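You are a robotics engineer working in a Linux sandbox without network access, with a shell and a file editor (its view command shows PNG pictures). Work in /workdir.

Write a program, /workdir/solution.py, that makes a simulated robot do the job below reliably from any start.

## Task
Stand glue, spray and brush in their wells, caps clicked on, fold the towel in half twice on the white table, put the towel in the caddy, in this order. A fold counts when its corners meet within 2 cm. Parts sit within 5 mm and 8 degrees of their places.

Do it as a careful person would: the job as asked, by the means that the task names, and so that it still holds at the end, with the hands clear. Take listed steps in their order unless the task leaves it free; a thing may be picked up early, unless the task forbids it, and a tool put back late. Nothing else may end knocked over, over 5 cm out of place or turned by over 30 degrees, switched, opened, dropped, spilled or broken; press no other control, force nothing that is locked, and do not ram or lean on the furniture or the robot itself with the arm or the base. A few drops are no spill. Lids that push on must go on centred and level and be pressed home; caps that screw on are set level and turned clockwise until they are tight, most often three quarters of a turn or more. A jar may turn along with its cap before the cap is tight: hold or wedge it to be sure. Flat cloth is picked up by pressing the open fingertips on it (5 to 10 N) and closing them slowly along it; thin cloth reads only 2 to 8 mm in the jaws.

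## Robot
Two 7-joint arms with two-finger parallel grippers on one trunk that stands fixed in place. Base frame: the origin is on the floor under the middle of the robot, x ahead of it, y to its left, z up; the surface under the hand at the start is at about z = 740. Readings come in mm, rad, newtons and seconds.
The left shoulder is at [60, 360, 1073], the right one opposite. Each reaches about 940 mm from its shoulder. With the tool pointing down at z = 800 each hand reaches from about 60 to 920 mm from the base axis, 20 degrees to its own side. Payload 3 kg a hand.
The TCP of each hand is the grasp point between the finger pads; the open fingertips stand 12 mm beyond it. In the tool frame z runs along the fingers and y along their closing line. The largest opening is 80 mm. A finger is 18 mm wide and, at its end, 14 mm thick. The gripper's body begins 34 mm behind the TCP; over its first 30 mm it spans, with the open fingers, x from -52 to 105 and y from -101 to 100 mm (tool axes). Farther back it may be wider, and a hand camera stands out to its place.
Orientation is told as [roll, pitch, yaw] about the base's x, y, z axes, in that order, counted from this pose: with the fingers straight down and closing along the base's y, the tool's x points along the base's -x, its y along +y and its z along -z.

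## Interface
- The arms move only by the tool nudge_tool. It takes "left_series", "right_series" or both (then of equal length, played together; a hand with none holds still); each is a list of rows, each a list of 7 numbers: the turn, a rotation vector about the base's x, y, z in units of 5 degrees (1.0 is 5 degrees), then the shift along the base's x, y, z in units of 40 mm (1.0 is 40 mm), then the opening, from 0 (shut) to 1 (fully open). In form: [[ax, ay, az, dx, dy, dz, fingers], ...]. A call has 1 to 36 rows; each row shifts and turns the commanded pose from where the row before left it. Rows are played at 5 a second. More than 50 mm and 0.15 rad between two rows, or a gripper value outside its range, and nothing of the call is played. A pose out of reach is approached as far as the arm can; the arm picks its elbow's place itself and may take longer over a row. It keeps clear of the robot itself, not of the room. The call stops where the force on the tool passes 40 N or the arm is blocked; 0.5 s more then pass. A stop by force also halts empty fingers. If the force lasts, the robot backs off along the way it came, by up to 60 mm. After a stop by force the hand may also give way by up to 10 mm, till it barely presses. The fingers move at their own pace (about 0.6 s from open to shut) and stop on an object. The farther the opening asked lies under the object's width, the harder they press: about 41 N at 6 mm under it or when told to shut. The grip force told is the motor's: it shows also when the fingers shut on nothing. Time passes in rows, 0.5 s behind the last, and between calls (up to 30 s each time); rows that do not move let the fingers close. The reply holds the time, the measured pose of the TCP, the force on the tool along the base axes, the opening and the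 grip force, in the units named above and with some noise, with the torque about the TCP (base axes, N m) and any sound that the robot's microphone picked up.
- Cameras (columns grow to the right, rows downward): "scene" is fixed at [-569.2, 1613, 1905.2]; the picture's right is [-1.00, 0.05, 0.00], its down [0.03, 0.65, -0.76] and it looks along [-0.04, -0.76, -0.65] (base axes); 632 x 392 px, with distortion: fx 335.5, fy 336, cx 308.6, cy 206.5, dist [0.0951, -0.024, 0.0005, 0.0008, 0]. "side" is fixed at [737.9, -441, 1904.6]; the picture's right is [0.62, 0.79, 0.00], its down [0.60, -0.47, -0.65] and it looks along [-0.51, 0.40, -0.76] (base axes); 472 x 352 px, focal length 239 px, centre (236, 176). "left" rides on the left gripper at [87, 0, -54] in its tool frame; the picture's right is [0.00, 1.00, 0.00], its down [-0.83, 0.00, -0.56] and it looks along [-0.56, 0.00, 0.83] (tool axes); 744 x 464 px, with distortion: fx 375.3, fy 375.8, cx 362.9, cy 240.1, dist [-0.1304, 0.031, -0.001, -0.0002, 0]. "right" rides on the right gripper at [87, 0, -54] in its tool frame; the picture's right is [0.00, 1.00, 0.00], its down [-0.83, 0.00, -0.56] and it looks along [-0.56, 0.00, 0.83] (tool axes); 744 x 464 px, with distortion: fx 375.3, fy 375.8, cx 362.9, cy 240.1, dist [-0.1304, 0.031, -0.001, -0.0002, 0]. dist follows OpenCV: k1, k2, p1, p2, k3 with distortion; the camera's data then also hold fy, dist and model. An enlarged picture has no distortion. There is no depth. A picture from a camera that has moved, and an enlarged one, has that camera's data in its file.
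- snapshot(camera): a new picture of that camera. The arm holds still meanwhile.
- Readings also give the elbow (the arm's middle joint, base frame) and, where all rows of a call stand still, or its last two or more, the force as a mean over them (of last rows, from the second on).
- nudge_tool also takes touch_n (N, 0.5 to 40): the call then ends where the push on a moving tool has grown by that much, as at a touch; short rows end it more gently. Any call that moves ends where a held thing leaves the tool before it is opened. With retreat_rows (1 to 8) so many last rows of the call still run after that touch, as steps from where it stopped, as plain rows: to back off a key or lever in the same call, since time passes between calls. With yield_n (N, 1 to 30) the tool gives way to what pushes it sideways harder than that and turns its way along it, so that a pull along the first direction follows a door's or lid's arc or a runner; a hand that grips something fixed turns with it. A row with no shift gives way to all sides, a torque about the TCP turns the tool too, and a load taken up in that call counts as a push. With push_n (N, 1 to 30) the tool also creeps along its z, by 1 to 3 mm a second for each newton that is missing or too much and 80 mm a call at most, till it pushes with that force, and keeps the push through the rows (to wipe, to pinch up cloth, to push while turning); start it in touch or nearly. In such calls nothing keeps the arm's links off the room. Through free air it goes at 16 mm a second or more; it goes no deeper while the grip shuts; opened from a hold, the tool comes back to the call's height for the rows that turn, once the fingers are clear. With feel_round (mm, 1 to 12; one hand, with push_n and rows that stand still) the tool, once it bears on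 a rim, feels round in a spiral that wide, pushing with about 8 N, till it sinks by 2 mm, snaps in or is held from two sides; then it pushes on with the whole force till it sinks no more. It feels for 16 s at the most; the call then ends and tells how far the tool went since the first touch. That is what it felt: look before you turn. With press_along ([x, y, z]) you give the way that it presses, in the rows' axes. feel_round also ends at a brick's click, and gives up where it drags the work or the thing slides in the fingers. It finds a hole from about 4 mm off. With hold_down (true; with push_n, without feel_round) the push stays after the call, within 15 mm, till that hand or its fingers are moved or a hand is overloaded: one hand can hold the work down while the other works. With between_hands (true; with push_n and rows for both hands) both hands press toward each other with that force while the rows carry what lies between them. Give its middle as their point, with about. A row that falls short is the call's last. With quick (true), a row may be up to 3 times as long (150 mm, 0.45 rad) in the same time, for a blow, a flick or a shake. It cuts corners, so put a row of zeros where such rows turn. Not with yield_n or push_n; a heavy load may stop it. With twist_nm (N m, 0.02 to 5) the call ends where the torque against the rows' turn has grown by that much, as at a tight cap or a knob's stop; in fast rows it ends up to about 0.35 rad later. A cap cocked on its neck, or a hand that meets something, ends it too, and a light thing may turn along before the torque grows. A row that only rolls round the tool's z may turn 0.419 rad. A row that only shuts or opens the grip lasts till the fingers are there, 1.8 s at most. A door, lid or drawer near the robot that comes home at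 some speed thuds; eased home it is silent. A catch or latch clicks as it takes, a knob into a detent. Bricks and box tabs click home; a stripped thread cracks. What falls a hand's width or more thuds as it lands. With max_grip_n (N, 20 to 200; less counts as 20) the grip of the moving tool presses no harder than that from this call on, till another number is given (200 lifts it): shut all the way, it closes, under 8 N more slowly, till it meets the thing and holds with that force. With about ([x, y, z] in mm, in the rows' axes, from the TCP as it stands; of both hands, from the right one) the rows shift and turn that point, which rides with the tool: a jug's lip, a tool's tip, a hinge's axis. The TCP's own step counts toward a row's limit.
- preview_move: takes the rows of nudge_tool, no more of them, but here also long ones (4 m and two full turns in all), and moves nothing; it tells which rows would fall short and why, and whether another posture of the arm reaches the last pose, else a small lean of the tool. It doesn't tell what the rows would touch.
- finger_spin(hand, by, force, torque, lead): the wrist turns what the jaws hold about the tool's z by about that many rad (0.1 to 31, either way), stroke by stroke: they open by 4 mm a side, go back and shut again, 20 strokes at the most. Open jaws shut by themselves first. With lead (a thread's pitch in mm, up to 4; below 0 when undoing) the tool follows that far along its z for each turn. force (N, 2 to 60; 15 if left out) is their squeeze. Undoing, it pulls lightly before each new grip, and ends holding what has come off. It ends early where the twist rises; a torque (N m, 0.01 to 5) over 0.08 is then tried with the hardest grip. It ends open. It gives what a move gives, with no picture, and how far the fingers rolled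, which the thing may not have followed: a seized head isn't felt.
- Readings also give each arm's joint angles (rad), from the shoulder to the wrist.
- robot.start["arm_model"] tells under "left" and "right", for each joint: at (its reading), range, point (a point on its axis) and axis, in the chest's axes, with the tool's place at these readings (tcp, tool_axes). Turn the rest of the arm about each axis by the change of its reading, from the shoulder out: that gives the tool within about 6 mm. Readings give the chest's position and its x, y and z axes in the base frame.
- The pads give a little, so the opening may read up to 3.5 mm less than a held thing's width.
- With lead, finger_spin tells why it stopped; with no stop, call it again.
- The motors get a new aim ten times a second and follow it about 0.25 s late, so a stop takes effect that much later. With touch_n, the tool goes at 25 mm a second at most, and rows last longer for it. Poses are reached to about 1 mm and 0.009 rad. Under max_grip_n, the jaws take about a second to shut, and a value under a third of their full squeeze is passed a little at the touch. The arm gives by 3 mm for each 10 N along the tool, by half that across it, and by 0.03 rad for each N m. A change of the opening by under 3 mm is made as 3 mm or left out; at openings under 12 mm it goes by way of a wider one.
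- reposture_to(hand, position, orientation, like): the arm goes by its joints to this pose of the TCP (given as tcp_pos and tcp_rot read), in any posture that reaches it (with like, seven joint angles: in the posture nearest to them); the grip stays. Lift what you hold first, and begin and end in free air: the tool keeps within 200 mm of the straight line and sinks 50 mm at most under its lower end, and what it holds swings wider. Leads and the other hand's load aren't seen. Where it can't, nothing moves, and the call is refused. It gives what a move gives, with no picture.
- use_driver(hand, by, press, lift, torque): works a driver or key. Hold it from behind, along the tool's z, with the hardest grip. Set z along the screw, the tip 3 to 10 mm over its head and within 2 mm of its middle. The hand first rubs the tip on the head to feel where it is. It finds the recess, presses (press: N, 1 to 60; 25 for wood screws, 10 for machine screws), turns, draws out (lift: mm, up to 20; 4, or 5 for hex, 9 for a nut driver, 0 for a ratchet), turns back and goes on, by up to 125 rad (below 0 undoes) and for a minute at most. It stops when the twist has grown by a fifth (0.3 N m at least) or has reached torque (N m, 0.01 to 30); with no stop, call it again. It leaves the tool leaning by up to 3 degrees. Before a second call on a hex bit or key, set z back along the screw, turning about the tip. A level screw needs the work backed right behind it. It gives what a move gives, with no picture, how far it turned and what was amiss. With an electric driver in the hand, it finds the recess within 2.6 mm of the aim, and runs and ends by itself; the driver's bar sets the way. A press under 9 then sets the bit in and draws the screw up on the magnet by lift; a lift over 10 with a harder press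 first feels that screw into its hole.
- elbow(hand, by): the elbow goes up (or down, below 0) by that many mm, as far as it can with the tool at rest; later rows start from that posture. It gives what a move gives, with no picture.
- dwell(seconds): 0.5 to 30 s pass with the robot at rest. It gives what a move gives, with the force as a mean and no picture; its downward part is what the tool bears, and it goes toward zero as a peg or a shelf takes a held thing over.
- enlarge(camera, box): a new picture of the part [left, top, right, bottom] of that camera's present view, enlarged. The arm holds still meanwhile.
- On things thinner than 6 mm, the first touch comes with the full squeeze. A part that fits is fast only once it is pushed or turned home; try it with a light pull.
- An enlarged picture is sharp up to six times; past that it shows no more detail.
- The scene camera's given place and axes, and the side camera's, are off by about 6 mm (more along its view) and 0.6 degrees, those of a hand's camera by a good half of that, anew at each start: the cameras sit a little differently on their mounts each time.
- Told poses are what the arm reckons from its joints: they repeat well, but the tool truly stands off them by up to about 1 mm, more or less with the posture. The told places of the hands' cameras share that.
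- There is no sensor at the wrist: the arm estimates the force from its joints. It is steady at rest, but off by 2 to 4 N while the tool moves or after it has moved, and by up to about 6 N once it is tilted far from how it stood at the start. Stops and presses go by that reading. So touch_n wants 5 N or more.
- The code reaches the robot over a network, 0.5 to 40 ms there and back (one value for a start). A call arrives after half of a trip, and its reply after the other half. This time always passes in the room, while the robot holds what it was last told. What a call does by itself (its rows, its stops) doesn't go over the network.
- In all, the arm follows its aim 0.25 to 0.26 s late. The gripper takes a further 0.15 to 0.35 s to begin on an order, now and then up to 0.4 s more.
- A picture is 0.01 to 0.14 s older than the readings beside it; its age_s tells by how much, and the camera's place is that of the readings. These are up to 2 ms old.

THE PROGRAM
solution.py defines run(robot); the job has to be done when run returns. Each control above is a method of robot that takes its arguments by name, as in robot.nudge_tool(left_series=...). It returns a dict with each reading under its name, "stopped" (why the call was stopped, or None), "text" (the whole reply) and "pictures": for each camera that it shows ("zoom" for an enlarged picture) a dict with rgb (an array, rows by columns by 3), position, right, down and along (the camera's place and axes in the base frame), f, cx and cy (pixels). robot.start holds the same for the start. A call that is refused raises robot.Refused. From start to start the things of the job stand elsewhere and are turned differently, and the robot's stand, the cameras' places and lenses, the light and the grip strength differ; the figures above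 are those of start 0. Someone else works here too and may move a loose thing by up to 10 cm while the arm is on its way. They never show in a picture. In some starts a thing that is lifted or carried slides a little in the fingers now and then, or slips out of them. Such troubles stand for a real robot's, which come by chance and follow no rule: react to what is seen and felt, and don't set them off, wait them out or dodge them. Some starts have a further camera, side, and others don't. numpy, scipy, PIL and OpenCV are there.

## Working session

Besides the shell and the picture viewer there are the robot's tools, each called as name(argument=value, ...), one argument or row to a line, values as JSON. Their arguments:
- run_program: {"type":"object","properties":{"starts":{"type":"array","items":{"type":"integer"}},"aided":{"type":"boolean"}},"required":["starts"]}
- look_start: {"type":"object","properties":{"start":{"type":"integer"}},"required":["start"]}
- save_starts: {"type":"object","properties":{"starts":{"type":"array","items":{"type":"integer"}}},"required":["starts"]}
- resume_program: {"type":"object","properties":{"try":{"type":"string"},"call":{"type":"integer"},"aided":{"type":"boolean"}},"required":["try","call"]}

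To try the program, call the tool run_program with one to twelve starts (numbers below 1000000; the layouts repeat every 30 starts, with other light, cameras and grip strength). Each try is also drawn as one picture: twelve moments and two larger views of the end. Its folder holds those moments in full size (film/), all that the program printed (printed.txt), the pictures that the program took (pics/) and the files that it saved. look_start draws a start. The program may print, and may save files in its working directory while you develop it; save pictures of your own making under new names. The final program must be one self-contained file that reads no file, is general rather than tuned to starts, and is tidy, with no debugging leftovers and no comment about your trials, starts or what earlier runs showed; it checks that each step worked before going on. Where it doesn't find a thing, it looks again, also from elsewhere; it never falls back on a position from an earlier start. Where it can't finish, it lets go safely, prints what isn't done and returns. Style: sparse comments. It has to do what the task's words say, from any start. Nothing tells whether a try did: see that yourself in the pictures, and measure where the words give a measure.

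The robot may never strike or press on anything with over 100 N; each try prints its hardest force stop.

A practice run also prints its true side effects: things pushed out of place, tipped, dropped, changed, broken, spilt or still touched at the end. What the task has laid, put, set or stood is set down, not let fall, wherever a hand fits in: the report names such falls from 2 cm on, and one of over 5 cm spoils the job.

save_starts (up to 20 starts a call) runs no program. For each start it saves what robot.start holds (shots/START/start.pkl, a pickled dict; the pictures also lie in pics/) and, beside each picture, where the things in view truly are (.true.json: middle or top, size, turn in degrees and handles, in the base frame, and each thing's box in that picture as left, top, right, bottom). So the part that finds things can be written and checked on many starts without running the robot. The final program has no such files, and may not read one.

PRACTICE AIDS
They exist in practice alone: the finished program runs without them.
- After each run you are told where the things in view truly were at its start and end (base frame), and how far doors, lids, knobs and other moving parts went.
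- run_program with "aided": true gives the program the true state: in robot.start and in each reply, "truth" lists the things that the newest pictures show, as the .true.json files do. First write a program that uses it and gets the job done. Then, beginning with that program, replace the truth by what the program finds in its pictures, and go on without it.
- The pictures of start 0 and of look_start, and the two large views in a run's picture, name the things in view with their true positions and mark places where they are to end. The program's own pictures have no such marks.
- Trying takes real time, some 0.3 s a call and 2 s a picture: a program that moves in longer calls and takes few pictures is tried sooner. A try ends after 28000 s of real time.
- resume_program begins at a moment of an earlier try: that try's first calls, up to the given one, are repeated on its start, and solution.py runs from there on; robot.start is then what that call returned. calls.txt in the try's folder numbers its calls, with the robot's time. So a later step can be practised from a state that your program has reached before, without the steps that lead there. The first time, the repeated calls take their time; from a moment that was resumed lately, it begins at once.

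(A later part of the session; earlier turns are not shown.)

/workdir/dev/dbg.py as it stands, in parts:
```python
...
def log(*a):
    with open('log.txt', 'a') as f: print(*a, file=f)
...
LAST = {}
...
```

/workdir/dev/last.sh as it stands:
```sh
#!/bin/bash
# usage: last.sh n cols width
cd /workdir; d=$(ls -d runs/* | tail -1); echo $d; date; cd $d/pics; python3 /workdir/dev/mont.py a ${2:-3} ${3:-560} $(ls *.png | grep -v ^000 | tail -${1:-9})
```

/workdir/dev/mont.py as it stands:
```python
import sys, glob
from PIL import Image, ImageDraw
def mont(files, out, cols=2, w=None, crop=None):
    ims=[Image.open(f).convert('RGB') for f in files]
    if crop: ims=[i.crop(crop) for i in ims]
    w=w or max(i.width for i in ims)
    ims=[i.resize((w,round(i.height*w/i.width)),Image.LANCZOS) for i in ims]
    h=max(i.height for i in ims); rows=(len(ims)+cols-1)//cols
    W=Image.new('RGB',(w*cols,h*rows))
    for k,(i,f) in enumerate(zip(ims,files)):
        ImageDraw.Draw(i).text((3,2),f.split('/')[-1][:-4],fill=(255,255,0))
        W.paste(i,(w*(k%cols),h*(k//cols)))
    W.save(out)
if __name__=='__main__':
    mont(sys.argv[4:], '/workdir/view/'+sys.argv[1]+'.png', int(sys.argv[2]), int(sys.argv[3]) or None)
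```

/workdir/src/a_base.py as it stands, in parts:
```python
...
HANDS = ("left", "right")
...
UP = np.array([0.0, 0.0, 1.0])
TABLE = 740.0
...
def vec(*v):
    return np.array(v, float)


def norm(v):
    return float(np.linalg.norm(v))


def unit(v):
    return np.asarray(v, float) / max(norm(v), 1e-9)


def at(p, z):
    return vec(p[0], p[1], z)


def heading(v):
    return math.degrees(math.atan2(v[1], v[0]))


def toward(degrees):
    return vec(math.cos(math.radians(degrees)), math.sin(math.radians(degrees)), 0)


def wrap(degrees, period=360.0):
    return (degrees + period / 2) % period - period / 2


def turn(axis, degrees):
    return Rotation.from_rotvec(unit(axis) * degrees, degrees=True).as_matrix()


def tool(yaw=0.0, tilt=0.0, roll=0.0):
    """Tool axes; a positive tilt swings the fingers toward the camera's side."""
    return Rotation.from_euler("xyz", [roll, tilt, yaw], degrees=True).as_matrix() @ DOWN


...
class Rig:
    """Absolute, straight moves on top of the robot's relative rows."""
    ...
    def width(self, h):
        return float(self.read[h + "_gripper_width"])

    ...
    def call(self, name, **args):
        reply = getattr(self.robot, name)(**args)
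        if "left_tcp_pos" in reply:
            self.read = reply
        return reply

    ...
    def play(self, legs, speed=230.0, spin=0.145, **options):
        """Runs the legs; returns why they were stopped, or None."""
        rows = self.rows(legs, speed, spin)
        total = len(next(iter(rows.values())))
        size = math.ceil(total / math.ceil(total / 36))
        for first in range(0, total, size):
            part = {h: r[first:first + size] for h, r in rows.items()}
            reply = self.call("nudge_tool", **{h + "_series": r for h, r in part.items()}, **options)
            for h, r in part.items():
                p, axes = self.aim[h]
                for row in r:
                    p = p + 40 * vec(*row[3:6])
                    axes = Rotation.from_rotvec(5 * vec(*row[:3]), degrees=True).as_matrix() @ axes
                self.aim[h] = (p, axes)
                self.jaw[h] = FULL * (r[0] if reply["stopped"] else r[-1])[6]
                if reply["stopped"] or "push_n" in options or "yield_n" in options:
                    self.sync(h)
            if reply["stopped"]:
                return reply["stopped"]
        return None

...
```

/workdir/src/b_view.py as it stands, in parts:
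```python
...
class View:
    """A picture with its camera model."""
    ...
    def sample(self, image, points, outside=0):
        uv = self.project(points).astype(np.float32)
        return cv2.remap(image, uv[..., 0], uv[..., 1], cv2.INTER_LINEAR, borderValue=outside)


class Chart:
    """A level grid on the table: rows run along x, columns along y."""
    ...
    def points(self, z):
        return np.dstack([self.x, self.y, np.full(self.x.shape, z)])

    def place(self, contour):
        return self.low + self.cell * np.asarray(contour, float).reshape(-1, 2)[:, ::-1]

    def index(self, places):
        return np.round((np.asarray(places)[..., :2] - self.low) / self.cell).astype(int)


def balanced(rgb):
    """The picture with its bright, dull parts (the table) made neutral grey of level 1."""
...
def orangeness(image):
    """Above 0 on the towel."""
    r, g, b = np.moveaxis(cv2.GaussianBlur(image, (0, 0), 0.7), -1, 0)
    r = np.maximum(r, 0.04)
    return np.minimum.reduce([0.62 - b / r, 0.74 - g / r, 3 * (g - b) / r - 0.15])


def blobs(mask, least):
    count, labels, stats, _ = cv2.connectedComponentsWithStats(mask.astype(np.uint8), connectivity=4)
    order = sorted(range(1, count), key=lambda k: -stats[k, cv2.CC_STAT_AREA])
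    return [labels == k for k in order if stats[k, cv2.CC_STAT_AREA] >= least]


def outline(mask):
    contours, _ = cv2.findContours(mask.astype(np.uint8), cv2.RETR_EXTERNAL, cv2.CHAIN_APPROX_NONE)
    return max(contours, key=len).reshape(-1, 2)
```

resume_program(
  try="runs/009_start7",
  call=5,
)

```text
start 7: the program ran to its end; ended at 13 s after 12 calls; force stops 0; side effects: bed towel is still touched; picture: runs/010_start7/film.png
truly, at the start (base frame, mm): glue stick middle [396.0, 247.0, 786.0], turned 165.0 degrees; bed spray middle [513.0, 215.0, 792.0], turned 165.0 degrees; nozzle brush middle [487.0, 345.0, 752.0], turned -105.0 degrees; glue cap middle [529.0, 273.0, 757.0], turned 165.0 degrees; spray cap middle [411.0, 305.0, 760.0], turned 165.0 degrees; towel middle [466.0, -181.0, 764.0], its own corners [[390.0, -194.0, 743.0], [476.0, -263.0, 741.0], [424.0, -212.0, 795.0], [479.0, -82.0, 741.0]], 23% lying open; white table top [646.0, -183.0, 740.0], turned -90.0 degrees; caddy top [470.0, 284.0, 744.0], turned 165.0 degrees; caddy middle [462.0, 255.0, 756.0], turned 165.0 degrees
truly, at the end (base frame, mm): glue stick middle [396.0, 247.0, 786.0], turned 165.0 degrees; bed spray middle [513.0, 215.0, 792.0], turned 165.0 degrees; nozzle brush middle [487.0, 345.0, 752.0], turned -105.0 degrees; glue cap middle [529.0, 273.0, 757.0], turned 165.0 degrees; spray cap middle [411.0, 305.0, 760.0], turned 165.0 degrees; towel middle [471.0, -177.0, 763.0], its own corners [[390.0, -194.0, 743.0], [474.0, -264.0, 741.0], [441.0, -209.0, 774.0], [520.0, -76.0, 741.0]], 23% lying open; white table top [646.0, -183.0, 740.0], turned -90.0 degrees; caddy top [470.0, 284.0, 744.0], turned 165.0 degrees; caddy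 middle [462.0, 255.0, 756.0], turned 165.0 degrees; winder leaflet middle [935.0, -293.0, 873.0], turned -90.0 degrees
```

```bash
cd /workdir; dev/last.sh 6 3 450; cat $(ls -d runs/* | tail -1)/log.txt
```

```text
runs/010_start7
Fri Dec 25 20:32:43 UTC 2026
#1 snapshot w1.2 {'camera': 'right'}
#2 nudge_tool w4.0 t6.4 | R [550.8, -125.6, 754.4] r[0, 0, 28] F[-0.7, -0.1, 6.2] w29.7 g0
#3 snapshot w1.0 {'camera': 'right'}
#4 nudge_tool w3.2 t7.6 | R [550.8, -126.0, 754.4] r[0, 0, 28] F[-0.6, -1.5, 5.1] w13.8 g0
#5 snapshot w0.9 {'camera': 'right'}
#6 nudge_tool w6.0 t10.1 | R [550.9, -125.5, 754.5] r[0, 0, 28] F[0.3, 1.5, 6.6] w1.8 g36
#7 snapshot w1.2 {'camera': 'right'}
#8 dwell w2.7 t11.2 | L [420.0, 230.0, 1080.5] r[0, 0, 0] F[-0.8, 1.4, -0.4] w80.0 g0 | R [550.9, -125.5, 754.5] r[0, 0, 28] F[0.3, 1.5, 6.6] w1.8 g36
#9 nudge_tool w1.9 t11.9 | R [550.3, -126.5, 754.9] r[0, 0, 28] F[0.9, 0.9, 2.0] w1.8 g36
#10 snapshot w1.0 {'camera': 'right'}
#11 nudge_tool w2.1 t12.6 | R [549.7, -126.2, 793.8] r[0, 0, 28] F[1.6, -0.9, -1.4] w1.8 g36
#12 snapshot w1.0 {'camera': 'right'}
```

View /workdir/view/a.png

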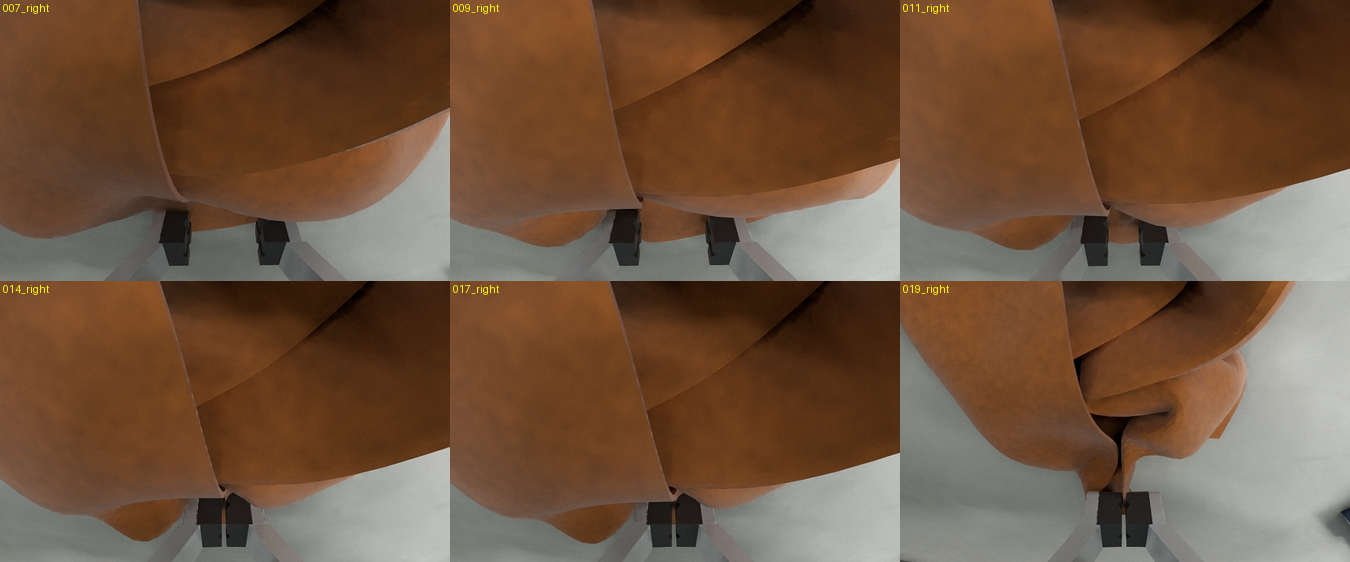

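```bash
cd /workdir; python3 - <<'E'
s=open('src/a_base.py').read()
s=s.replace('''                if reply["stopped"] or "push_n" in options or "yield_n" in options:
''','''                if reply["stopped"] or "push_n" in options or h + " hand out of reach" in reply["text"]:
''')
open('src/a_base.py','w').write(s)
E
cat > dev/e8.py <<'E'
EYE = vec(87, 0, -54)
K=[0]
class Shape:
    def __init__(s, v, note=''):
        ch = Chart((200, -760), (900, 120), 1.0)
        o = v.sample(orangeness(balanced(v.rgb)), ch.points(742), -1)
        m = ndimage.binary_fill_holes(blobs(o > 0, 3000)[0])
        ol = outline(m)
        s.c = ch.place(ol); s.area = m.sum() / 9e4; s.mid = ch.place(np.argwhere(m).mean(0)[::-1])[0]
        ap = cv2.approxPolyDP(ol, 6, True).reshape(-1, 2)
        s.poly = ch.place(ap)
        P = s.poly
        sg = np.sign(np.sum(P[:, 0] * np.roll(P[:, 1], -1) - P[:, 1] * np.roll(P[:, 0], -1)))
        if sg < 0: s.poly = P = P[::-1]
        n = len(P)
        s.ang = np.array([(heading(P[k - 1] - P[k]) - heading(P[(k + 1) % n] - P[k])) % 360 for k in range(n)])
        im = v.sample(v.rgb, ch.points(742)).copy()
        for p, a in zip(P, s.ang):
            i = ch.index(p); cv2.circle(im, (int(i[1]), int(i[0])), 3, (0, 255, 0), 2); cv2.putText(im, '%d' % a, (int(i[1]) - 40, int(i[0]) + 15), 0, 0.6, (0, 120, 0), 2)
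        t = LAST.get('towel')
        if t:
            log('   own', np.array(t['own_corners']).astype(int).tolist(), t['lies_open'], t['top_z'])
            for k, q in enumerate(t['own_corners']):
                i = ch.index(q); cv2.circle(im, (int(i[1]), int(i[0])), 4, (0, 0, 255), 2); cv2.putText(im, '%d:%d' % (k, q[2] - 740), (int(i[1]) + 5, int(i[0])), 0, 0.6, (0, 0, 255), 2)
        s.im, s.ch, s.k = im, ch, K[0]; K[0] += 1
        s.save(note)
    def save(s, note, pts=()):
        im = s.im.copy()
        for p in pts:
            i = s.ch.index(p); cv2.circle(im, (int(i[1]), int(i[0])), 8, (255, 0, 255), 2)
        i = s.ch.index(s.mid)
        im = cv2.getRectSubPix(im, (480, 480), (float(i[1]), float(i[0])))
        cv2.putText(im, '%s %.2f' % (note, s.area), (150, 30), 0, 0.9, (255, 255, 0), 2)
        cv2.imwrite('top_%02d.png' % s.k, im[..., ::-1])
def look(g, p, note='', height=520):
    R = tool(0, 25)
    g.play([{'right': (at(p, TABLE + height) - R @ EYE, R, 80), 'left': (vec(420, 170, 1000), tool(-90, -10))}])
    return Shape(View(g.call('snapshot', camera='right')['pictures']['right']), note)
def pinch(g, grabs, jaw=30):
    g.play([{h: (at(p, max(860, min(1000, g.aim[h][0][2] - 150))), R, jaw) for h, (p, R) in grabs.items()}, {h: (at(p, 775),) for h, (p, R) in grabs.items()}, {**{h: (at(p, 758),) for h, (p, R) in grabs.items()}, 'speed': 60}])
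    g.play([{**{h: () for h in grabs}, 'rows': 3}], push_n=7)
    g.play([{h: (None, None, 0) for h in grabs}], push_n=7)
    for k in range(2):
        if all(g.read[h + '_grip_force'] > 15 for h in grabs): break
        g.play([{h: (g.aim[h][0] + vec(0, 0, 2), None, 0) for h in grabs}])
    g.play([{h: (g.aim[h][0] + vec(0, 0, 25), None, 0) for h in grabs}])
    return all(g.width(h) > 0.8 for h in grabs)
def letgo(g, hands):
    g.play([{h: (None, None, 30) for h in hands}])
    g.play([{h: (at(g.aim[h][0], 860),) for h in hands}])
def near(yaw, mid=0):
    return mid + wrap(yaw - mid, 180)
def lay1(g, h, length, x0, y):
    stop = g.play([{h: (vec(x0, y, 740 + length + 20), tool(0))}, {h: (vec(x0 + 60, y, 740 + length - 50),), 'speed': 180}, {h: (vec(x0 + length + 10, y, 790),), 'speed': 180},  {h: (vec(x0 + length + 30, y, 765),), 'speed': 100}])
    letgo(g, [h])
def pair(mid, u, d, z, tilt):
    return {'left': (at(mid + u[:2] * d / 2, z), tool(heading(u) - 180, tilt)), 'right': (at(mid - u[:2] * d / 2, z), tool(heading(u), tilt))}
def lay2(g, xe, y, length, tilt):
    a, b = g.aim['left'][0][:2], g.aim['right'][0][:2]
    d = norm(a - b); u = unit(a - b); mid = (a + b) / 2
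    legs = []
    goal = vec(xe - length - 40, y)
    for f in np.linspace(0, 1, 5)[1:]:
        legs.append(pair(mid + f * (goal - mid), toward(heading(u) + f * wrap(90 - heading(u))), d, 785 + f * (length - 20), tilt))
    Y = toward(90)
    legs += [{**pair(vec(xe - length + 20, y), Y, d, 740 + length - 30, tilt), 'speed': 180}, {**pair(vec(xe - 30, y), Y, d, 785, tilt), 'speed': 180}, {**pair(vec(xe, y), Y, d, 760, tilt), 'speed': 100}]
    g.play(legs)
    letgo(g, HANDS)
def grab_edge(g, a, b, inward, tilt, along=14, deep=12):
    if a[1] < b[1]: a, b = b, a
    u = unit(a - b)
    pr = pair((a + b) / 2 + deep * inward, u, norm(a - b) - 2 * along, 0, tilt)
    return pinch(g, pr)
def square(s):
    rect = cv2.minAreaRect(s.c.astype(np.float32))
    box = cv2.boxPoints(rect).astype(float)
    cs = np.array([s.c[np.argmax(s.c @ unit(b - box.mean(0)))] for b in box])
    return box, cs, rect[1]
def run(robot):
    g = Rig(robot)
    g.call('snapshot', camera='scene'); g.call('snapshot', camera='side')
    tx, ty = LAST['white tableT']['top'][:2]
    cd = LAST['caddyT']; Rz = turn(UP, cd['yaw'])
    ymin = min((vec(*cd['top']) + Rz @ vec(a, b, 0))[1] for a in (-110, 110) for b in (-110, 170))
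    x0 = tx - 395; y = min(ymin - 190, -170)
    tilt = -15 if int(cd['top'][0]) % 2 else 0
    log('zone', x0, y, 'tilt', tilt)
    xe = x0 + 325
    s = look(g, vec(x0 + 220, ty - 20))
    laid = False
    for it in range(7):
        box, cs, size = square(s)
        if s.area > 0.93 and max(np.linalg.norm(box - cs, axis=1)) < 22: break
        P, n = s.poly, len(s.poly)
        best = None
        for k in range(n):
            a, b = P[k], P[(k + 1) % n]; l = norm(a - b)
            ra, rb = [math.exp(-((s.ang[j % n] - 90) / 18) ** 2) for j in (k, k + 1)]
            if l > 320 or l < 130 or max(s.ang[k], s.ang[(k + 1) % n]) > 170: continue
            score = max(ra, rb) * l / 300 + (ra * rb if l > 275 else 0)
            score *= 1 - 0.3 * abs(unit(a - b)[0])
            if max(a[0], b[0]) > x0 + 360: score *= 0.3
            if best is None or score > best[0]: best = (score, a, b)
        if laid and best and best[0] > 0.2:
            _, a, b = best
            s.save('two %.2f' % best[0], (a, b))
            u = unit(b - a)
            if grab_edge(g, a, b, vec(-u[1], u[0]), tilt):
                lay2(g, xe, y, 300, tilt)
            else:
                letgo(g, HANDS); log('MISS2')
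            s = look(g, vec(xe - 140, y))
        else:
            tip = s.c[np.argmax(np.linalg.norm(s.c - s.mid, axis=1))] if not laid else s.c[np.argmin(s.c[:, 0])]
            d = unit(s.c[np.linalg.norm(s.c - tip, axis=1) < 40].mean(0) - tip)
            s.save('one', (tip,))
            if pinch(g, {'right': (tip + 16 * d, tool(near(heading(d))))}):
                lay1(g, 'right', 400, x0, y - 20); laid = True
            else:
                letgo(g, ['right']); log('MISS1')
            s = look(g, vec(x0 + 230, y))
    else:
        return
    log('FLAT after', it)
    order = np.argsort(cs[:, 0]); nearc, farc = cs[order[:2]], cs[order[2:]]
    nearc = nearc[np.argsort(-nearc[:, 1])]; farc = farc[np.argsort(-farc[:, 1])]
    back = unit(nearc.mean(0) - farc.mean(0))
    s.save('fold1', farc)
    if not grab_edge(g, farc[0], farc[1], back, tilt): return letgo(g, HANDS)
    u = unit(nearc[0] - nearc[1]); d = norm(g.aim['left'][0] - g.aim['right'][0])
    m0, m1 = farc.mean(0) + 12 * back, nearc.mean(0) - 12 * back
    legs = [pair(m0 + (m1 - m0) * f, u, d, 758 + 95 * math.sin(math.pi * f) ** 0.8, tilt) for f in (0.15, 0.3, 0.5, 0.7, 0.85, 0.95, 0.9999)]
    g.play(legs, speed=150)
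    g.call('snapshot', camera='left')
    letgo(g, HANDS)
    s = look(g, nearc.mean(0) - 75 * back, height=400)
    box, cs, size = square(s)
    order = np.argsort(cs[:, 1]); rc, lc = cs[order[:2]].mean(0), cs[order[2:]].mean(0)
    d = unit(lc - rc)
    s.save('fold2', [rc])
    R = tool(heading(d))
    if not pinch(g, {'right': (rc + 12 * d, R)}, jaw=40): return letgo(g, ['right'])
    m0, m1 = rc + 12 * d, lc - 12 * d
    R = tool(heading(d) - 90)
    g.play([{'right': (at(m0 + (m1 - m0) * f, 762 + 95 * math.sin(math.pi * f) ** 0.8),)} for f in (0.15, 0.3, 0.5, 0.7, 0.85, 0.95, 0.9999)], speed=150)
    letgo(g, ['right'])
    s = look(g, lc - 75 * d, 'end', height=400)
E
sed -i "s/R = tool(heading(d))$/R = tool(heading(d) - 90 + 90)/" dev/e8.py
python3 - <<'E'
s=open('/workdir/dev/e8.py').read()
s=s.replace("R = tool(heading(d) - 90 + 90)","R = tool(heading(d) - 90)")
open('/workdir/dev/e8.py','w').write(s)
E
cat src/a_base.py src/b_view.py dev/dbg.py dev/e8.py > solution.py
```

```text
(no output)
```

run_program(
  starts=[0,1,2,5,7,9,12,15],
  aided=true,
)

```text
start 0: the program ran to its end; ended at 101 s after 48 calls; force stops 1, the hardest at 44 N; side effects: none; picture: runs/011_start0/film.png
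truly, at the start (base frame, mm): glue stick middle [535.0, 191.0, 786.0], turned 7.0 degrees; bed spray middle [413.0, 177.0, 792.0], turned 7.0 degrees; nozzle brush middle [487.0, 67.0, 752.0], turned 97.0 degrees; glue cap middle [421.0, 117.0, 757.0], turned 7.0 degrees; spray cap middle [542.0, 132.0, 760.0], turned 7.0 degrees; towel middle [480.0, -156.0, 765.0], its own corners [[434.0, -187.0, 760.0], [498.0, -250.0, 758.0], [407.0, -207.0, 741.0], [508.0, -67.0, 741.0]], 18% lying open; white table top [646.0, -183.0, 740.0], turned -90.0 degrees; caddy top [480.0, 129.0, 744.0], turned 7.0 degrees; caddy middle [476.0, 159.0, 756.0], turned 7.0 degrees; box leaflet middle [935.0, 157.0, 873.0], turned -90.0 degrees; fan carrier middle [636.0, 639.0, 764.0], turned 0.0 degrees
truly, at the end (base frame, mm): glue stick middle [535.0, 191.0, 786.0], turned 7.0 degrees; bed spray middle [413.0, 177.0, 792.0], turned 7.0 degrees; nozzle brush middle [487.0, 67.0, 752.0], turned 97.0 degrees; glue cap middle [421.0, 117.0, 757.0], turned 7.0 degrees; spray cap middle [542.0, 132.0, 760.0], turned 7.0 degrees; towel middle [449.0, -204.0, 742.0], its own corners [[283.0, -351.0, 741.0], [595.0, -358.0, 744.0], [603.0, -70.0, 755.0], [310.0, -35.0, 741.0]], 96% lying open; white table top [646.0, -183.0, 740.0], turned -90.0 degrees; caddy top [480.0, 129.0, 744.0], turned 7.0 degrees; caddy middle [476.0, 159.0, 756.0], turned 7.0 degrees; folded teal t-shirt middle [469.0, -637.0, 750.0], turned -91.0 degrees; folded teal t-shirt middle [461.0, -641.0, 771.0], turned -89.0 degrees; winder leaflet middle [935.0, -293.0, 873.0], turned -90.0 degrees; box leaflet middle [935.0, 157.0, 873.0], turned -90.0 degrees

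start 1: the program ran to its end; ended at 110 s after 68 calls; force stops 0; side effects: none; picture: runs/011_start1/film.png
truly, at the start (base frame, mm): glue stick middle [380.0, 237.0, 786.0], turned 127.0 degrees; bed spray middle [453.0, 139.0, 792.0], turned 127.0 degrees; nozzle brush middle [512.0, 257.0, 752.0], turned -143.0 degrees; glue cap middle [501.0, 175.0, 757.0], turned 127.0 degrees; spray cap middle [428.0, 273.0, 760.0], turned 127.0 degrees; towel middle [453.0, -236.0, 766.0], its own corners [[401.0, -241.0, 749.0], [463.0, -329.0, 748.0], [393.0, -293.0, 767.0], [478.0, -121.0, 741.0]], 20% lying open; white table top [646.0, -233.0, 740.0], turned -90.0 degrees; caddy top [461.0, 220.0, 744.0], turned 127.0 degrees; fan carrier middle [636.0, 589.0, 764.0], turned 0.0 degrees; caddy middle [437.0, 202.0, 756.0], turned 127.0 degrees
truly, at the end (base frame, mm): glue stick middle [380.0, 237.0, 786.0], turned 127.0 degrees; bed spray middle [453.0, 139.0, 792.0], turned 127.0 degrees; nozzle brush middle [512.0, 257.0, 752.0], turned -143.0 degrees; glue cap middle [501.0, 175.0, 757.0], turned 127.0 degrees; spray cap middle [428.0, 273.0, 760.0], turned 127.0 degrees; towel middle [522.0, -214.0, 747.0], its own corners [[744.0, -185.0, 758.0], [456.0, -212.0, 754.0], [319.0, -254.0, 741.0], [503.0, -166.0, 741.0]], 48% lying open; white table top [646.0, -233.0, 740.0], turned -90.0 degrees; caddy top [461.0, 220.0, 744.0], turned 127.0 degrees; caddy middle [437.0, 202.0, 756.0], turned 127.0 degrees

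start 2: the program ran to its end; ended at 125 s after 74 calls; force stops 0; side effects: none; picture: runs/011_start2/film.png
truly, at the start (base frame, mm): glue stick middle [455.0, 82.0, 786.0], turned -133.0 degrees; bed spray middle [538.0, 171.0, 792.0], turned -133.0 degrees; nozzle brush middle [412.0, 208.0, 752.0], turned -43.0 degrees; glue cap middle [495.0, 212.0, 757.0], turned -133.0 degrees; spray cap middle [411.0, 123.0, 760.0], turned -133.0 degrees; towel middle [454.0, -276.0, 763.0], its own corners [[396.0, -277.0, 752.0], [459.0, -368.0, 749.0], [410.0, -301.0, 795.0], [470.0, -143.0, 741.0]], 25% lying open; white table top [646.0, -333.0, 740.0], turned -90.0 degrees; caddy top [457.0, 165.0, 744.0], turned -133.0 degrees; caddy middle [479.0, 144.0, 756.0], turned -133.0 degrees; fan carrier middle [636.0, 489.0, 764.0], turned 0.0 degrees; winder leaflet middle [935.0, -443.0, 873.0], turned -90.0 degrees; box leaflet middle [935.0, 7.0, 873.0], turned -90.0 degrees
truly, at the end (base frame, mm): glue stick middle [455.0, 82.0, 786.0], turned -133.0 degrees; bed spray middle [538.0, 171.0, 792.0], turned -133.0 degrees; nozzle brush middle [412.0, 208.0, 752.0], turned -43.0 degrees; glue cap middle [495.0, 212.0, 757.0], turned -133.0 degrees; spray cap middle [411.0, 123.0, 760.0], turned -133.0 degrees; towel middle [460.0, -271.0, 760.0], its own corners [[396.0, -277.0, 752.0], [460.0, -368.0, 747.0], [433.0, -322.0, 769.0], [476.0, -123.0, 741.0]], 29% lying open; white table top [646.0, -333.0, 740.0], turned -90.0 degrees; caddy top [457.0, 165.0, 744.0], turned -133.0 degrees; caddy middle [479.0, 144.0, 756.0], turned -133.0 degrees; fan carrier middle [636.0, 489.0, 764.0], turned 0.0 degrees

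start 5: the program ran to its end; ended at 112 s after 69 calls; force stops 0; side effects: none; picture: runs/011_start5/film.png
truly, at the start (base frame, mm): glue stick middle [456.0, 385.0, 786.0], turned 141.0 degrees; bed spray middle [551.0, 309.0, 792.0], turned 141.0 degrees; nozzle brush middle [578.0, 438.0, 752.0], turned -129.0 degrees; glue cap middle [589.0, 356.0, 757.0], turned 141.0 degrees; spray cap middle [493.0, 432.0, 760.0], turned 141.0 degrees; towel middle [531.0, -126.0, 766.0], its own corners [[486.0, -145.0, 741.0], [560.0, -223.0, 745.0], [467.0, -179.0, 744.0], [519.0, -8.0, 741.0]], 19% lying open; white table top [696.0, -183.0, 740.0], turned -90.0 degrees; caddy top [539.0, 390.0, 744.0], turned 141.0 degrees; caddy middle [520.0, 366.0, 756.0], turned 141.0 degrees; fan carrier middle [686.0, 639.0, 764.0], turned 0.0 degrees
truly, at the end (base frame, mm): glue stick middle [456.0, 385.0, 786.0], turned 141.0 degrees; bed spray middle [551.0, 309.0, 792.0], turned 141.0 degrees; nozzle brush middle [578.0, 438.0, 752.0], turned -129.0 degrees; glue cap middle [589.0, 356.0, 757.0], turned 141.0 degrees; spray cap middle [493.0, 432.0, 760.0], turned 141.0 degrees; towel middle [558.0, -140.0, 749.0], its own corners [[475.0, -138.0, 742.0], [382.0, -55.0, 741.0], [465.0, -218.0, 743.0], [725.0, -210.0, 741.0]], 41% lying open; white table top [696.0, -183.0, 740.0], turned -90.0 degrees; caddy top [539.0, 390.0, 744.0], turned 141.0 degrees; caddy middle [520.0, 366.0, 756.0], turned 141.0 degrees

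start 7: the program ran to its end; ended at 150 s after 76 calls; force stops 0; side effects: none; picture: runs/011_start7/film.png
truly, at the start (base frame, mm): glue stick middle [396.0, 247.0, 786.0], turned 165.0 degrees; bed spray middle [513.0, 215.0, 792.0], turned 165.0 degrees; nozzle brush middle [487.0, 345.0, 752.0], turned -105.0 degrees; glue cap middle [529.0, 273.0, 757.0], turned 165.0 degrees; spray cap middle [411.0, 305.0, 760.0], turned 165.0 degrees; towel middle [466.0, -181.0, 764.0], its own corners [[390.0, -194.0, 743.0], [476.0, -263.0, 741.0], [424.0, -212.0, 795.0], [479.0, -82.0, 741.0]], 23% lying open; white table top [646.0, -183.0, 740.0], turned -90.0 degrees; caddy top [470.0, 284.0, 744.0], turned 165.0 degrees; caddy middle [462.0, 255.0, 756.0], turned 165.0 degrees
truly, at the end (base frame, mm): glue stick middle [396.0, 247.0, 786.0], turned 165.0 degrees; bed spray middle [513.0, 215.0, 792.0], turned 165.0 degrees; nozzle brush middle [487.0, 345.0, 752.0], turned -105.0 degrees; glue cap middle [529.0, 273.0, 757.0], turned 165.0 degrees; spray cap middle [411.0, 305.0, 760.0], turned 165.0 degrees; towel middle [529.0, -189.0, 753.0], its own corners [[676.0, -162.0, 751.0], [497.0, -147.0, 741.0], [337.0, -207.0, 741.0], [497.0, -241.0, 741.0]], 33% lying open; white table top [646.0, -183.0, 740.0], turned -90.0 degrees; caddy top [470.0, 284.0, 744.0], turned 165.0 degrees; caddy middle [462.0, 255.0, 756.0], turned 165.0 degrees

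start 9: the program ran to its end; ended at 114 s after 68 calls; force stops 0; side effects: none; picture: runs/011_start9/film.png
truly, at the start (base frame, mm): glue stick middle [428.0, 334.0, 786.0], turned 85.0 degrees; bed spray middle [416.0, 213.0, 792.0], turned 85.0 degrees; nozzle brush middle [539.0, 261.0, 752.0], turned 175.0 degrees; glue cap middle [476.0, 207.0, 757.0], turned 85.0 degrees; spray cap middle [488.0, 329.0, 760.0], turned 85.0 degrees; towel middle [431.0, -160.0, 764.0], its own corners [[383.0, -165.0, 742.0], [428.0, -270.0, 750.0], [426.0, -155.0, 794.0], [471.0, -30.0, 741.0]], 25% lying open; white table top [646.0, -183.0, 740.0], turned -90.0 degrees; caddy top [477.0, 267.0, 744.0], turned 85.0 degrees; caddy middle [447.0, 270.0, 756.0], turned 85.0 degrees; fan carrier middle [636.0, 639.0, 764.0], turned 0.0 degrees; winder leaflet middle [935.0, -293.0, 873.0], turned -90.0 degrees; box leaflet middle [935.0, 157.0, 873.0], turned -90.0 degrees
truly, at the end (base frame, mm): glue stick middle [428.0, 334.0, 786.0], turned 85.0 degrees; bed spray middle [416.0, 213.0, 792.0], turned 85.0 degrees; nozzle brush middle [539.0, 261.0, 752.0], turned 175.0 degrees; glue cap middle [476.0, 207.0, 757.0], turned 85.0 degrees; spray cap middle [488.0, 329.0, 760.0], turned 85.0 degrees; towel middle [433.0, -155.0, 762.0], its own corners [[383.0, -165.0, 741.0], [429.0, -269.0, 750.0], [470.0, -148.0, 779.0], [467.0, -15.0, 741.0]], 27% lying open; white table top [646.0, -183.0, 740.0], turned -90.0 degrees; caddy top [477.0, 267.0, 744.0], turned 85.0 degrees; caddy middle [447.0, 270.0, 756.0], turned 85.0 degrees

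start 12: the program ran to its end; ended at 131 s after 73 calls; force stops 2, the hardest at 40 N; side effects: none; picture: runs/011_start12/film.png
truly, at the start (base frame, mm): glue stick middle [477.0, 154.0, 786.0], turned -128.0 degrees; bed spray middle [551.0, 250.0, 792.0], turned -128.0 degrees; nozzle brush middle [422.0, 275.0, 752.0], turned -38.0 degrees; glue cap middle [504.0, 287.0, 757.0], turned -128.0 degrees; spray cap middle [429.0, 190.0, 760.0], turned -128.0 degrees; towel middle [514.0, -253.0, 767.0], its own corners [[471.0, -273.0, 744.0], [550.0, -341.0, 757.0], [459.0, -308.0, 757.0], [521.0, -135.0, 741.0]], 19% lying open; white table top [696.0, -283.0, 740.0], turned -90.0 degrees; caddy top [471.0, 236.0, 744.0], turned -128.0 degrees; caddy middle [495.0, 218.0, 756.0], turned -128.0 degrees; box leaflet middle [985.0, 57.0, 873.0], turned -90.0 degrees; winder leaflet middle [985.0, -393.0, 873.0], turned -90.0 degrees
truly, at the end (base frame, mm): glue stick middle [477.0, 154.0, 786.0], turned -128.0 degrees; bed spray middle [551.0, 250.0, 792.0], turned -128.0 degrees; nozzle brush middle [422.0, 275.0, 752.0], turned -38.0 degrees; glue cap middle [504.0, 287.0, 757.0], turned -128.0 degrees; spray cap middle [429.0, 190.0, 760.0], turned -128.0 degrees; towel middle [511.0, -232.0, 745.0], its own corners [[364.0, -368.0, 741.0], [349.0, -120.0, 741.0], [628.0, -74.0, 754.0], [548.0, -245.0, 756.0]], 70% lying open; white table top [696.0, -283.0, 740.0], turned -90.0 degrees; caddy top [471.0, 236.0, 744.0], turned -128.0 degrees; caddy middle [495.0, 218.0, 756.0], turned -128.0 degrees

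start 15: the program ran to its end; ended at 93 s after 65 calls; force stops 0; side effects: none; picture: runs/011_start15/film.png
truly, at the start (base frame, mm): glue stick middle [551.0, 169.0, 786.0], turned 13.0 degrees; bed spray middle [432.0, 141.0, 792.0], turned 13.0 degrees; nozzle brush middle [517.0, 40.0, 752.0], turned 103.0 degrees; glue cap middle [445.0, 82.0, 757.0], turned 13.0 degrees; spray cap middle [564.0, 110.0, 760.0], turned 13.0 degrees; towel middle [471.0, -377.0, 763.0], its own corners [[423.0, -388.0, 741.0], [468.0, -486.0, 741.0], [524.0, -391.0, 782.0], [505.0, -256.0, 741.0]], 24% lying open; white table top [646.0, -333.0, 740.0], turned -90.0 degrees; caddy top [503.0, 101.0, 744.0], turned 13.0 degrees; caddy middle [496.0, 130.0, 756.0], turned 13.0 degrees; winder leaflet middle [935.0, -443.0, 873.0], turned -90.0 degrees; fan carrier middle [636.0, 489.0, 764.0], turned 0.0 degrees
truly, at the end (base frame, mm): glue stick middle [551.0, 169.0, 786.0], turned 13.0 degrees; bed spray middle [432.0, 141.0, 792.0], turned 13.0 degrees; nozzle brush middle [517.0, 40.0, 752.0], turned 103.0 degrees; glue cap middle [445.0, 82.0, 757.0], turned 13.0 degrees; spray cap middle [564.0, 110.0, 760.0], turned 13.0 degrees; towel middle [480.0, -246.0, 750.0], its own corners [[430.0, -247.0, 741.0], [277.0, -296.0, 747.0], [546.0, -272.0, 741.0], [695.0, -245.0, 742.0]], 48% lying open; white table top [646.0, -333.0, 740.0], turned -90.0 degrees; caddy top [503.0, 101.0, 744.0], turned 13.0 degrees; caddy middle [496.0, 130.0, 756.0], turned 13.0 degrees; fan carrier middle [636.0, 489.0, 764.0], turned 0.0 degrees
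```

```bash
cd /workdir; cat > dev/tops.py <<'E'
import sys, glob, re
from PIL import Image, ImageDraw
# tops.py runprefix size [starts...]
pre=sys.argv[1]; w=int(sys.argv[2]); only=sys.argv[3:]
ds=sorted(glob.glob(f'/workdir/runs/{pre}_start*'),key=lambda d:int(d.split('start')[-1]))
if only: ds=[d for d in ds if d.split('start')[-1] in only]
rows=[sorted(glob.glob(d+'/top_*.png')) for d in ds]
cols=min(max(map(len,rows)),1900//w)
lines=[(d,r[i:i+cols]) for d,r in zip(ds,rows) for i in range(0,len(r),cols)]
W=Image.new('RGB',(w*cols,w*len(lines)))
for j,(d,r) in enumerate(lines):
    for i,f in enumerate(r):
        im=Image.open(f).resize((w,w),Image.LANCZOS); ImageDraw.Draw(im).text((2,2),d.split('start')[-1]+'/'+f[-6:-4],fill=(255,0,0)); W.paste(im,(w*i,w*j))
W.save('/workdir/view/a.png'); print(W.size)
E
python3 dev/tops.py 011 200; grep -H -E "zone|MISS|FLAT|!!" runs/011*/log.txt | sed 's/#.*!!/!!/' | cut -c1-220
```

```text
(1600, 1600)
runs/011_start0/log.txt:zone 251.0 -183.58570445511162 tilt 0
runs/011_start0/log.txt:!! stops so far: 1, the hardest at 44 N / stopped in row 21 (left hand): the force on the tool passed its limit at 44 N (the readings are from after the stop) (hand on the other arm); the commande
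runs/011_start0/log.txt:!! stops so far: 1, the hardest at 44 N
runs/011_start0/log.txt:!! stops so far: 1, the hardest at 44 N
runs/011_start0/log.txt:!! stops so far: 1, the hardest at 44 N
runs/011_start0/log.txt:!! stops so far: 1, the hardest at 44 N
runs/011_start0/log.txt:!! stops so far: 1, the hardest at 44 N
runs/011_start0/log.txt:MISS2
runs/011_start0/log.txt:!! stops so far: 1, the hardest at 44 N
runs/011_start0/log.txt:!! stops so far: 1, the hardest at 44 N
runs/011_start0/log.txt:!! stops so far: 1, the hardest at 44 N
runs/011_start0/log.txt:!! stops so far: 1, the hardest at 44 N
runs/011_start0/log.txt:!! stops so far: 1, the hardest at 44 N
runs/011_start0/log.txt:!! stops so far: 1, the hardest at 44 N
runs/011_start0/log.txt:!! stops so far: 1, the hardest at 44 N
runs/011_start0/log.txt:!! stops so far: 1, the hardest at 44 N
runs/011_start0/log.txt:!! stops so far: 1, the hardest at 44 N
runs/011_start0/log.txt:!! stops so far: 1, the hardest at 44 N
runs/011_start0/log.txt:!! stops so far: 1, the hardest at 44 N
runs/011_start0/log.txt:!! stops so far: 1, the hardest at 44 N
runs/011_start0/log.txt:!! stops so far: 1, the hardest at 44 N
runs/011_start0/log.txt:!! stops so far: 1, the hardest at 44 N
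runs/011_start0/log.txt:!! stops so far: 1, the hardest at 44 N
runs/011_start0/log.txt:!! stops so far: 1, the hardest at 44 N
runs/011_start0/log.txt:!! stops so far: 1, the hardest at 44 N
runs/011_start0/log.txt:!! stops so far: 1, the hardest at 44 N
runs/011_start0/log.txt:FLAT after 4
runs/011_start0/log.txt:!! stops so far: 1, the hardest at 44 N
runs/011_start0/log.txt:!! stops so far: 1, the hardest at 44 N
runs/011_start0/log.txt:!! stops so far: 1, the hardest at 44 N
runs/011_start0/log.txt:!! stops so far: 1, the hardest at 44 N
runs/011_start0/log.txt:!! stops so far: 1, the hardest at 44 N
runs/011_start0/log.txt:!! stops so far: 1, the hardest at 44 N
runs/011_start1/log.txt:zone 251.0 -170 tilt -15
runs/011_start1/log.txt:MISS1
runs/011_start1/log.txt:!! right hand out of reach, approached as far as the arm can: row 10 (row 10: joint 4 at its end (1 is at the shoulder); short by 12.0 mm and 0.0 rad)
runs/011_start1/log.txt:MISS2
runs/011_start1/log.txt:!! right hand out of reach, approached as far as the arm can: row 10 (row 10: joint 4 at its end (1 is at the shoulder); short by 21.0 mm and 0.0 rad)
runs/011_start1/log.txt:MISS2
runs/011_start1/log.txt:!! right hand out of reach, approached as far as the arm can: row 10 (row 10: joint 4 at its end (1 is at the shoulder); short by 20.0 mm and 0.0 rad)
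runs/011_start1/log.txt:MISS2
runs/011_start1/log.txt:!! right hand out of reach, approached as far as the arm can: row 10 (row 10: joint 4 at its end (1 is at the shoulder); short by 17.0 mm and 0.0 rad)
runs/011_start1/log.txt:MISS2
runs/011_start12/log.txt:zone 301.0 -170 tilt -15
runs/011_start12/log.txt:!! stopped in row 1 (right hand): the held thing left the tool; the commanded pose is now the measured one
runs/011_start12/log.txt:MISS1
runs/011_start12/log.txt:MISS2
runs/011_start12/log.txt:MISS1
runs/011_start12/log.txt:!! stops so far: 1, the hardest at 40 N / stopped in row 1 (right hand): the force on the tool passed its limit at 40 N (the readings are from after the stop); the commanded pose is now the measu
runs/011_start12/log.txt:!! stops so far: 1, the hardest at 40 N
runs/011_start12/log.txt:!! stops so far: 1, the hardest at 40 N
runs/011_start12/log.txt:!! stops so far: 1, the hardest at 40 N
runs/011_start12/log.txt:!! stops so far: 1, the hardest at 40 N
runs/011_start12/log.txt:!! stops so far: 1, the hardest at 40 N
runs/011_start12/log.txt:MISS2
runs/011_start12/log.txt:!! stops so far: 1, the hardest at 40 N
runs/011_start12/log.txt:!! stops so far: 1, the hardest at 40 N
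runs/011_start12/log.txt:!! stops so far: 1, the hardest at 40 N
runs/011_start12/log.txt:!! stops so far: 2, the hardest at 40 N / stopped in row 1 (right hand): the force on the tool passed its limit at 40 N (the readings are from after the stop); the commanded pose is now the measu
runs/011_start12/log.txt:!! stops so far: 2, the hardest at 40 N
runs/011_start12/log.txt:!! stops so far: 2, the hardest at 40 N
runs/011_start12/log.txt:!! stops so far: 2, the hardest at 40 N
runs/011_start12/log.txt:!! stops so far: 2, the hardest at 40 N
runs/011_start12/log.txt:!! stops so far: 2, the hardest at 40 N
runs/011_start12/log.txt:!! stops so far: 2, the hardest at 40 N
runs/011_start12/log.txt:!! stops so far: 2, the hardest at 40 N
runs/011_start15/log.txt:zone 251.0 -220.92532310420103 tilt -15
runs/011_start15/log.txt:MISS1
runs/011_start15/log.txt:!! right hand out of reach, approached as far as the arm can: row 8 (row 8: joint 2, 4 at its end (1 is at the shoulder); short by 8.0 mm and 0.0 rad)
runs/011_start15/log.txt:!! right hand out of reach, approached as far as the arm can: row 3 (row 3: joint 2, 4 at its end (1 is at the shoulder); short by 0.0 mm and 0.0 rad)
runs/011_start15/log.txt:!! right hand out of reach, approached as far as the arm can: row 1 (row 1: joint 2, 4 at its end (1 is at the shoulder); short by 11.0 mm and 0.0 rad)
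runs/011_start15/log.txt:MISS1
runs/011_start15/log.txt:!! right hand out of reach, approached as far as the arm can: row 9 (row 9: joint 2, 4 at its end (1 is at the shoulder); short by 41.0 mm and 0.0 rad)
runs/011_start15/log.txt:!! right hand out of reach, approached as far as the arm can: row 3 (row 3: joint 2, 4 at its end (1 is at the shoulder); short by 0.0 mm and 0.0 rad)
runs/011_start15/log.txt:!! right hand out of reach, approached as far as the arm can: row 1 (row 1: joint 2, 4 at its end (1 is at the shoulder); short by 10.0 mm and 0.0 rad)
runs/011_start15/log.txt:MISS1
runs/011_start15/log.txt:!! right hand out of reach, approached as far as the arm can: row 9 (row 9: joint 2, 4 at its end (1 is at the shoulder); short by 41.0 mm and 0.0 rad)
runs/011_start15/log.txt:!! right hand out of reach, approached as far as the arm can: row 3 (row 3: joint 2, 4 at its end (1 is at the shoulder); short by 0.0 mm and 0.0 rad)
runs/011_start15/log.txt:!! right hand out of reach, approached as far as the arm can: row 1 (row 1: joint 2, 4 at its end (1 is at the shoulder); short by 10.0 mm and 0.0 rad)
runs/011_start15/log.txt:MISS1
runs/011_start15/log.txt:!! right hand out of reach, approached as far as the arm can: row 9 (row 9: joint 2, 4 at its end (1 is at the shoulder); short by 44.0 mm and 0.0 rad)
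runs/011_start15/log.txt:!! right hand out of reach, approached as far as the arm can: row 3 (row 3: joint 2, 4 at its end (1 is at the shoulder); short by 0.0 mm and 0.0 rad)
runs/011_start15/log.txt:!! right hand out of reach, approached as far as the arm can: row 1 (row 1: joint 2, 4 at its end (1 is at the shoulder); short by 10.0 mm and 0.0 rad)
runs/011_start15/log.txt:MISS1
runs/011_start15/log.txt:!! right hand out of reach, approached as far as the arm can: row 9 (row 9: joint 2, 4 at its end (1 is at the shoulder); short by 40.0 mm and 0.0 rad)
runs/011_start15/log.txt:!! right hand out of reach, approached as far as the arm can: row 3 (row 3: joint 2, 4 at its end (1 is at the shoulder); short by 0.0 mm and 0.0 rad)
runs/011_start15/log.txt:!! right hand out of reach, approached as far as the arm can: row 1 (row 1: joint 2, 4 at its end (1 is at the shoulder); short by 10.0 mm and 0.0 rad)
runs/011_start15/log.txt:MISS1
runs/011_start2/log.txt:zone 251.0 -221.3886283887335 tilt -15
runs/011_start2/log.txt:MISS1
runs/011_start2/log.txt:MISS1
runs/011_start2/log.txt:!! stopped in row 1 (right hand): the held thing left the tool; the commanded pose is now the measured one
runs/011_start2/log.txt:MISS1
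runs/011_start2/log.txt:!! stopped in row 1 (right hand): the held thing left the tool; the commanded pose is now the measured one
runs/011_start2/log.txt:MISS1
runs/011_start2/log.txt:MISS1
runs/011_start2/log.txt:MISS1
runs/011_start2/log.txt:MISS1
runs/011_start5/log.txt:zone 301.0 -170 tilt -15
runs/011_start5/log.txt:MISS1
runs/011_start5/log.txt:MISS1
runs/011_start5/log.txt:MISS1
runs/011_start5/log.txt:MISS1
runs/011_start5/log.txt:MISS1
runs/011_start5/log.txt:MISS1
runs/011_start7/log.txt:zone 251.0 -170 tilt 0
runs/011_start7/log.txt:MISS1
runs/011_start9/log.txt:zone 251.0 -170 tilt -15
runs/011_start9/log.txt:MISS1
runs/011_start9/log.txt:MISS1
runs/011_start9/log.txt:MISS1
runs/011_start9/log.txt:MISS1
runs/011_start9/log.txt:MISS1
runs/011_start9/log.txt:MISS1
runs/011_start9/log.txt:MISS1
```

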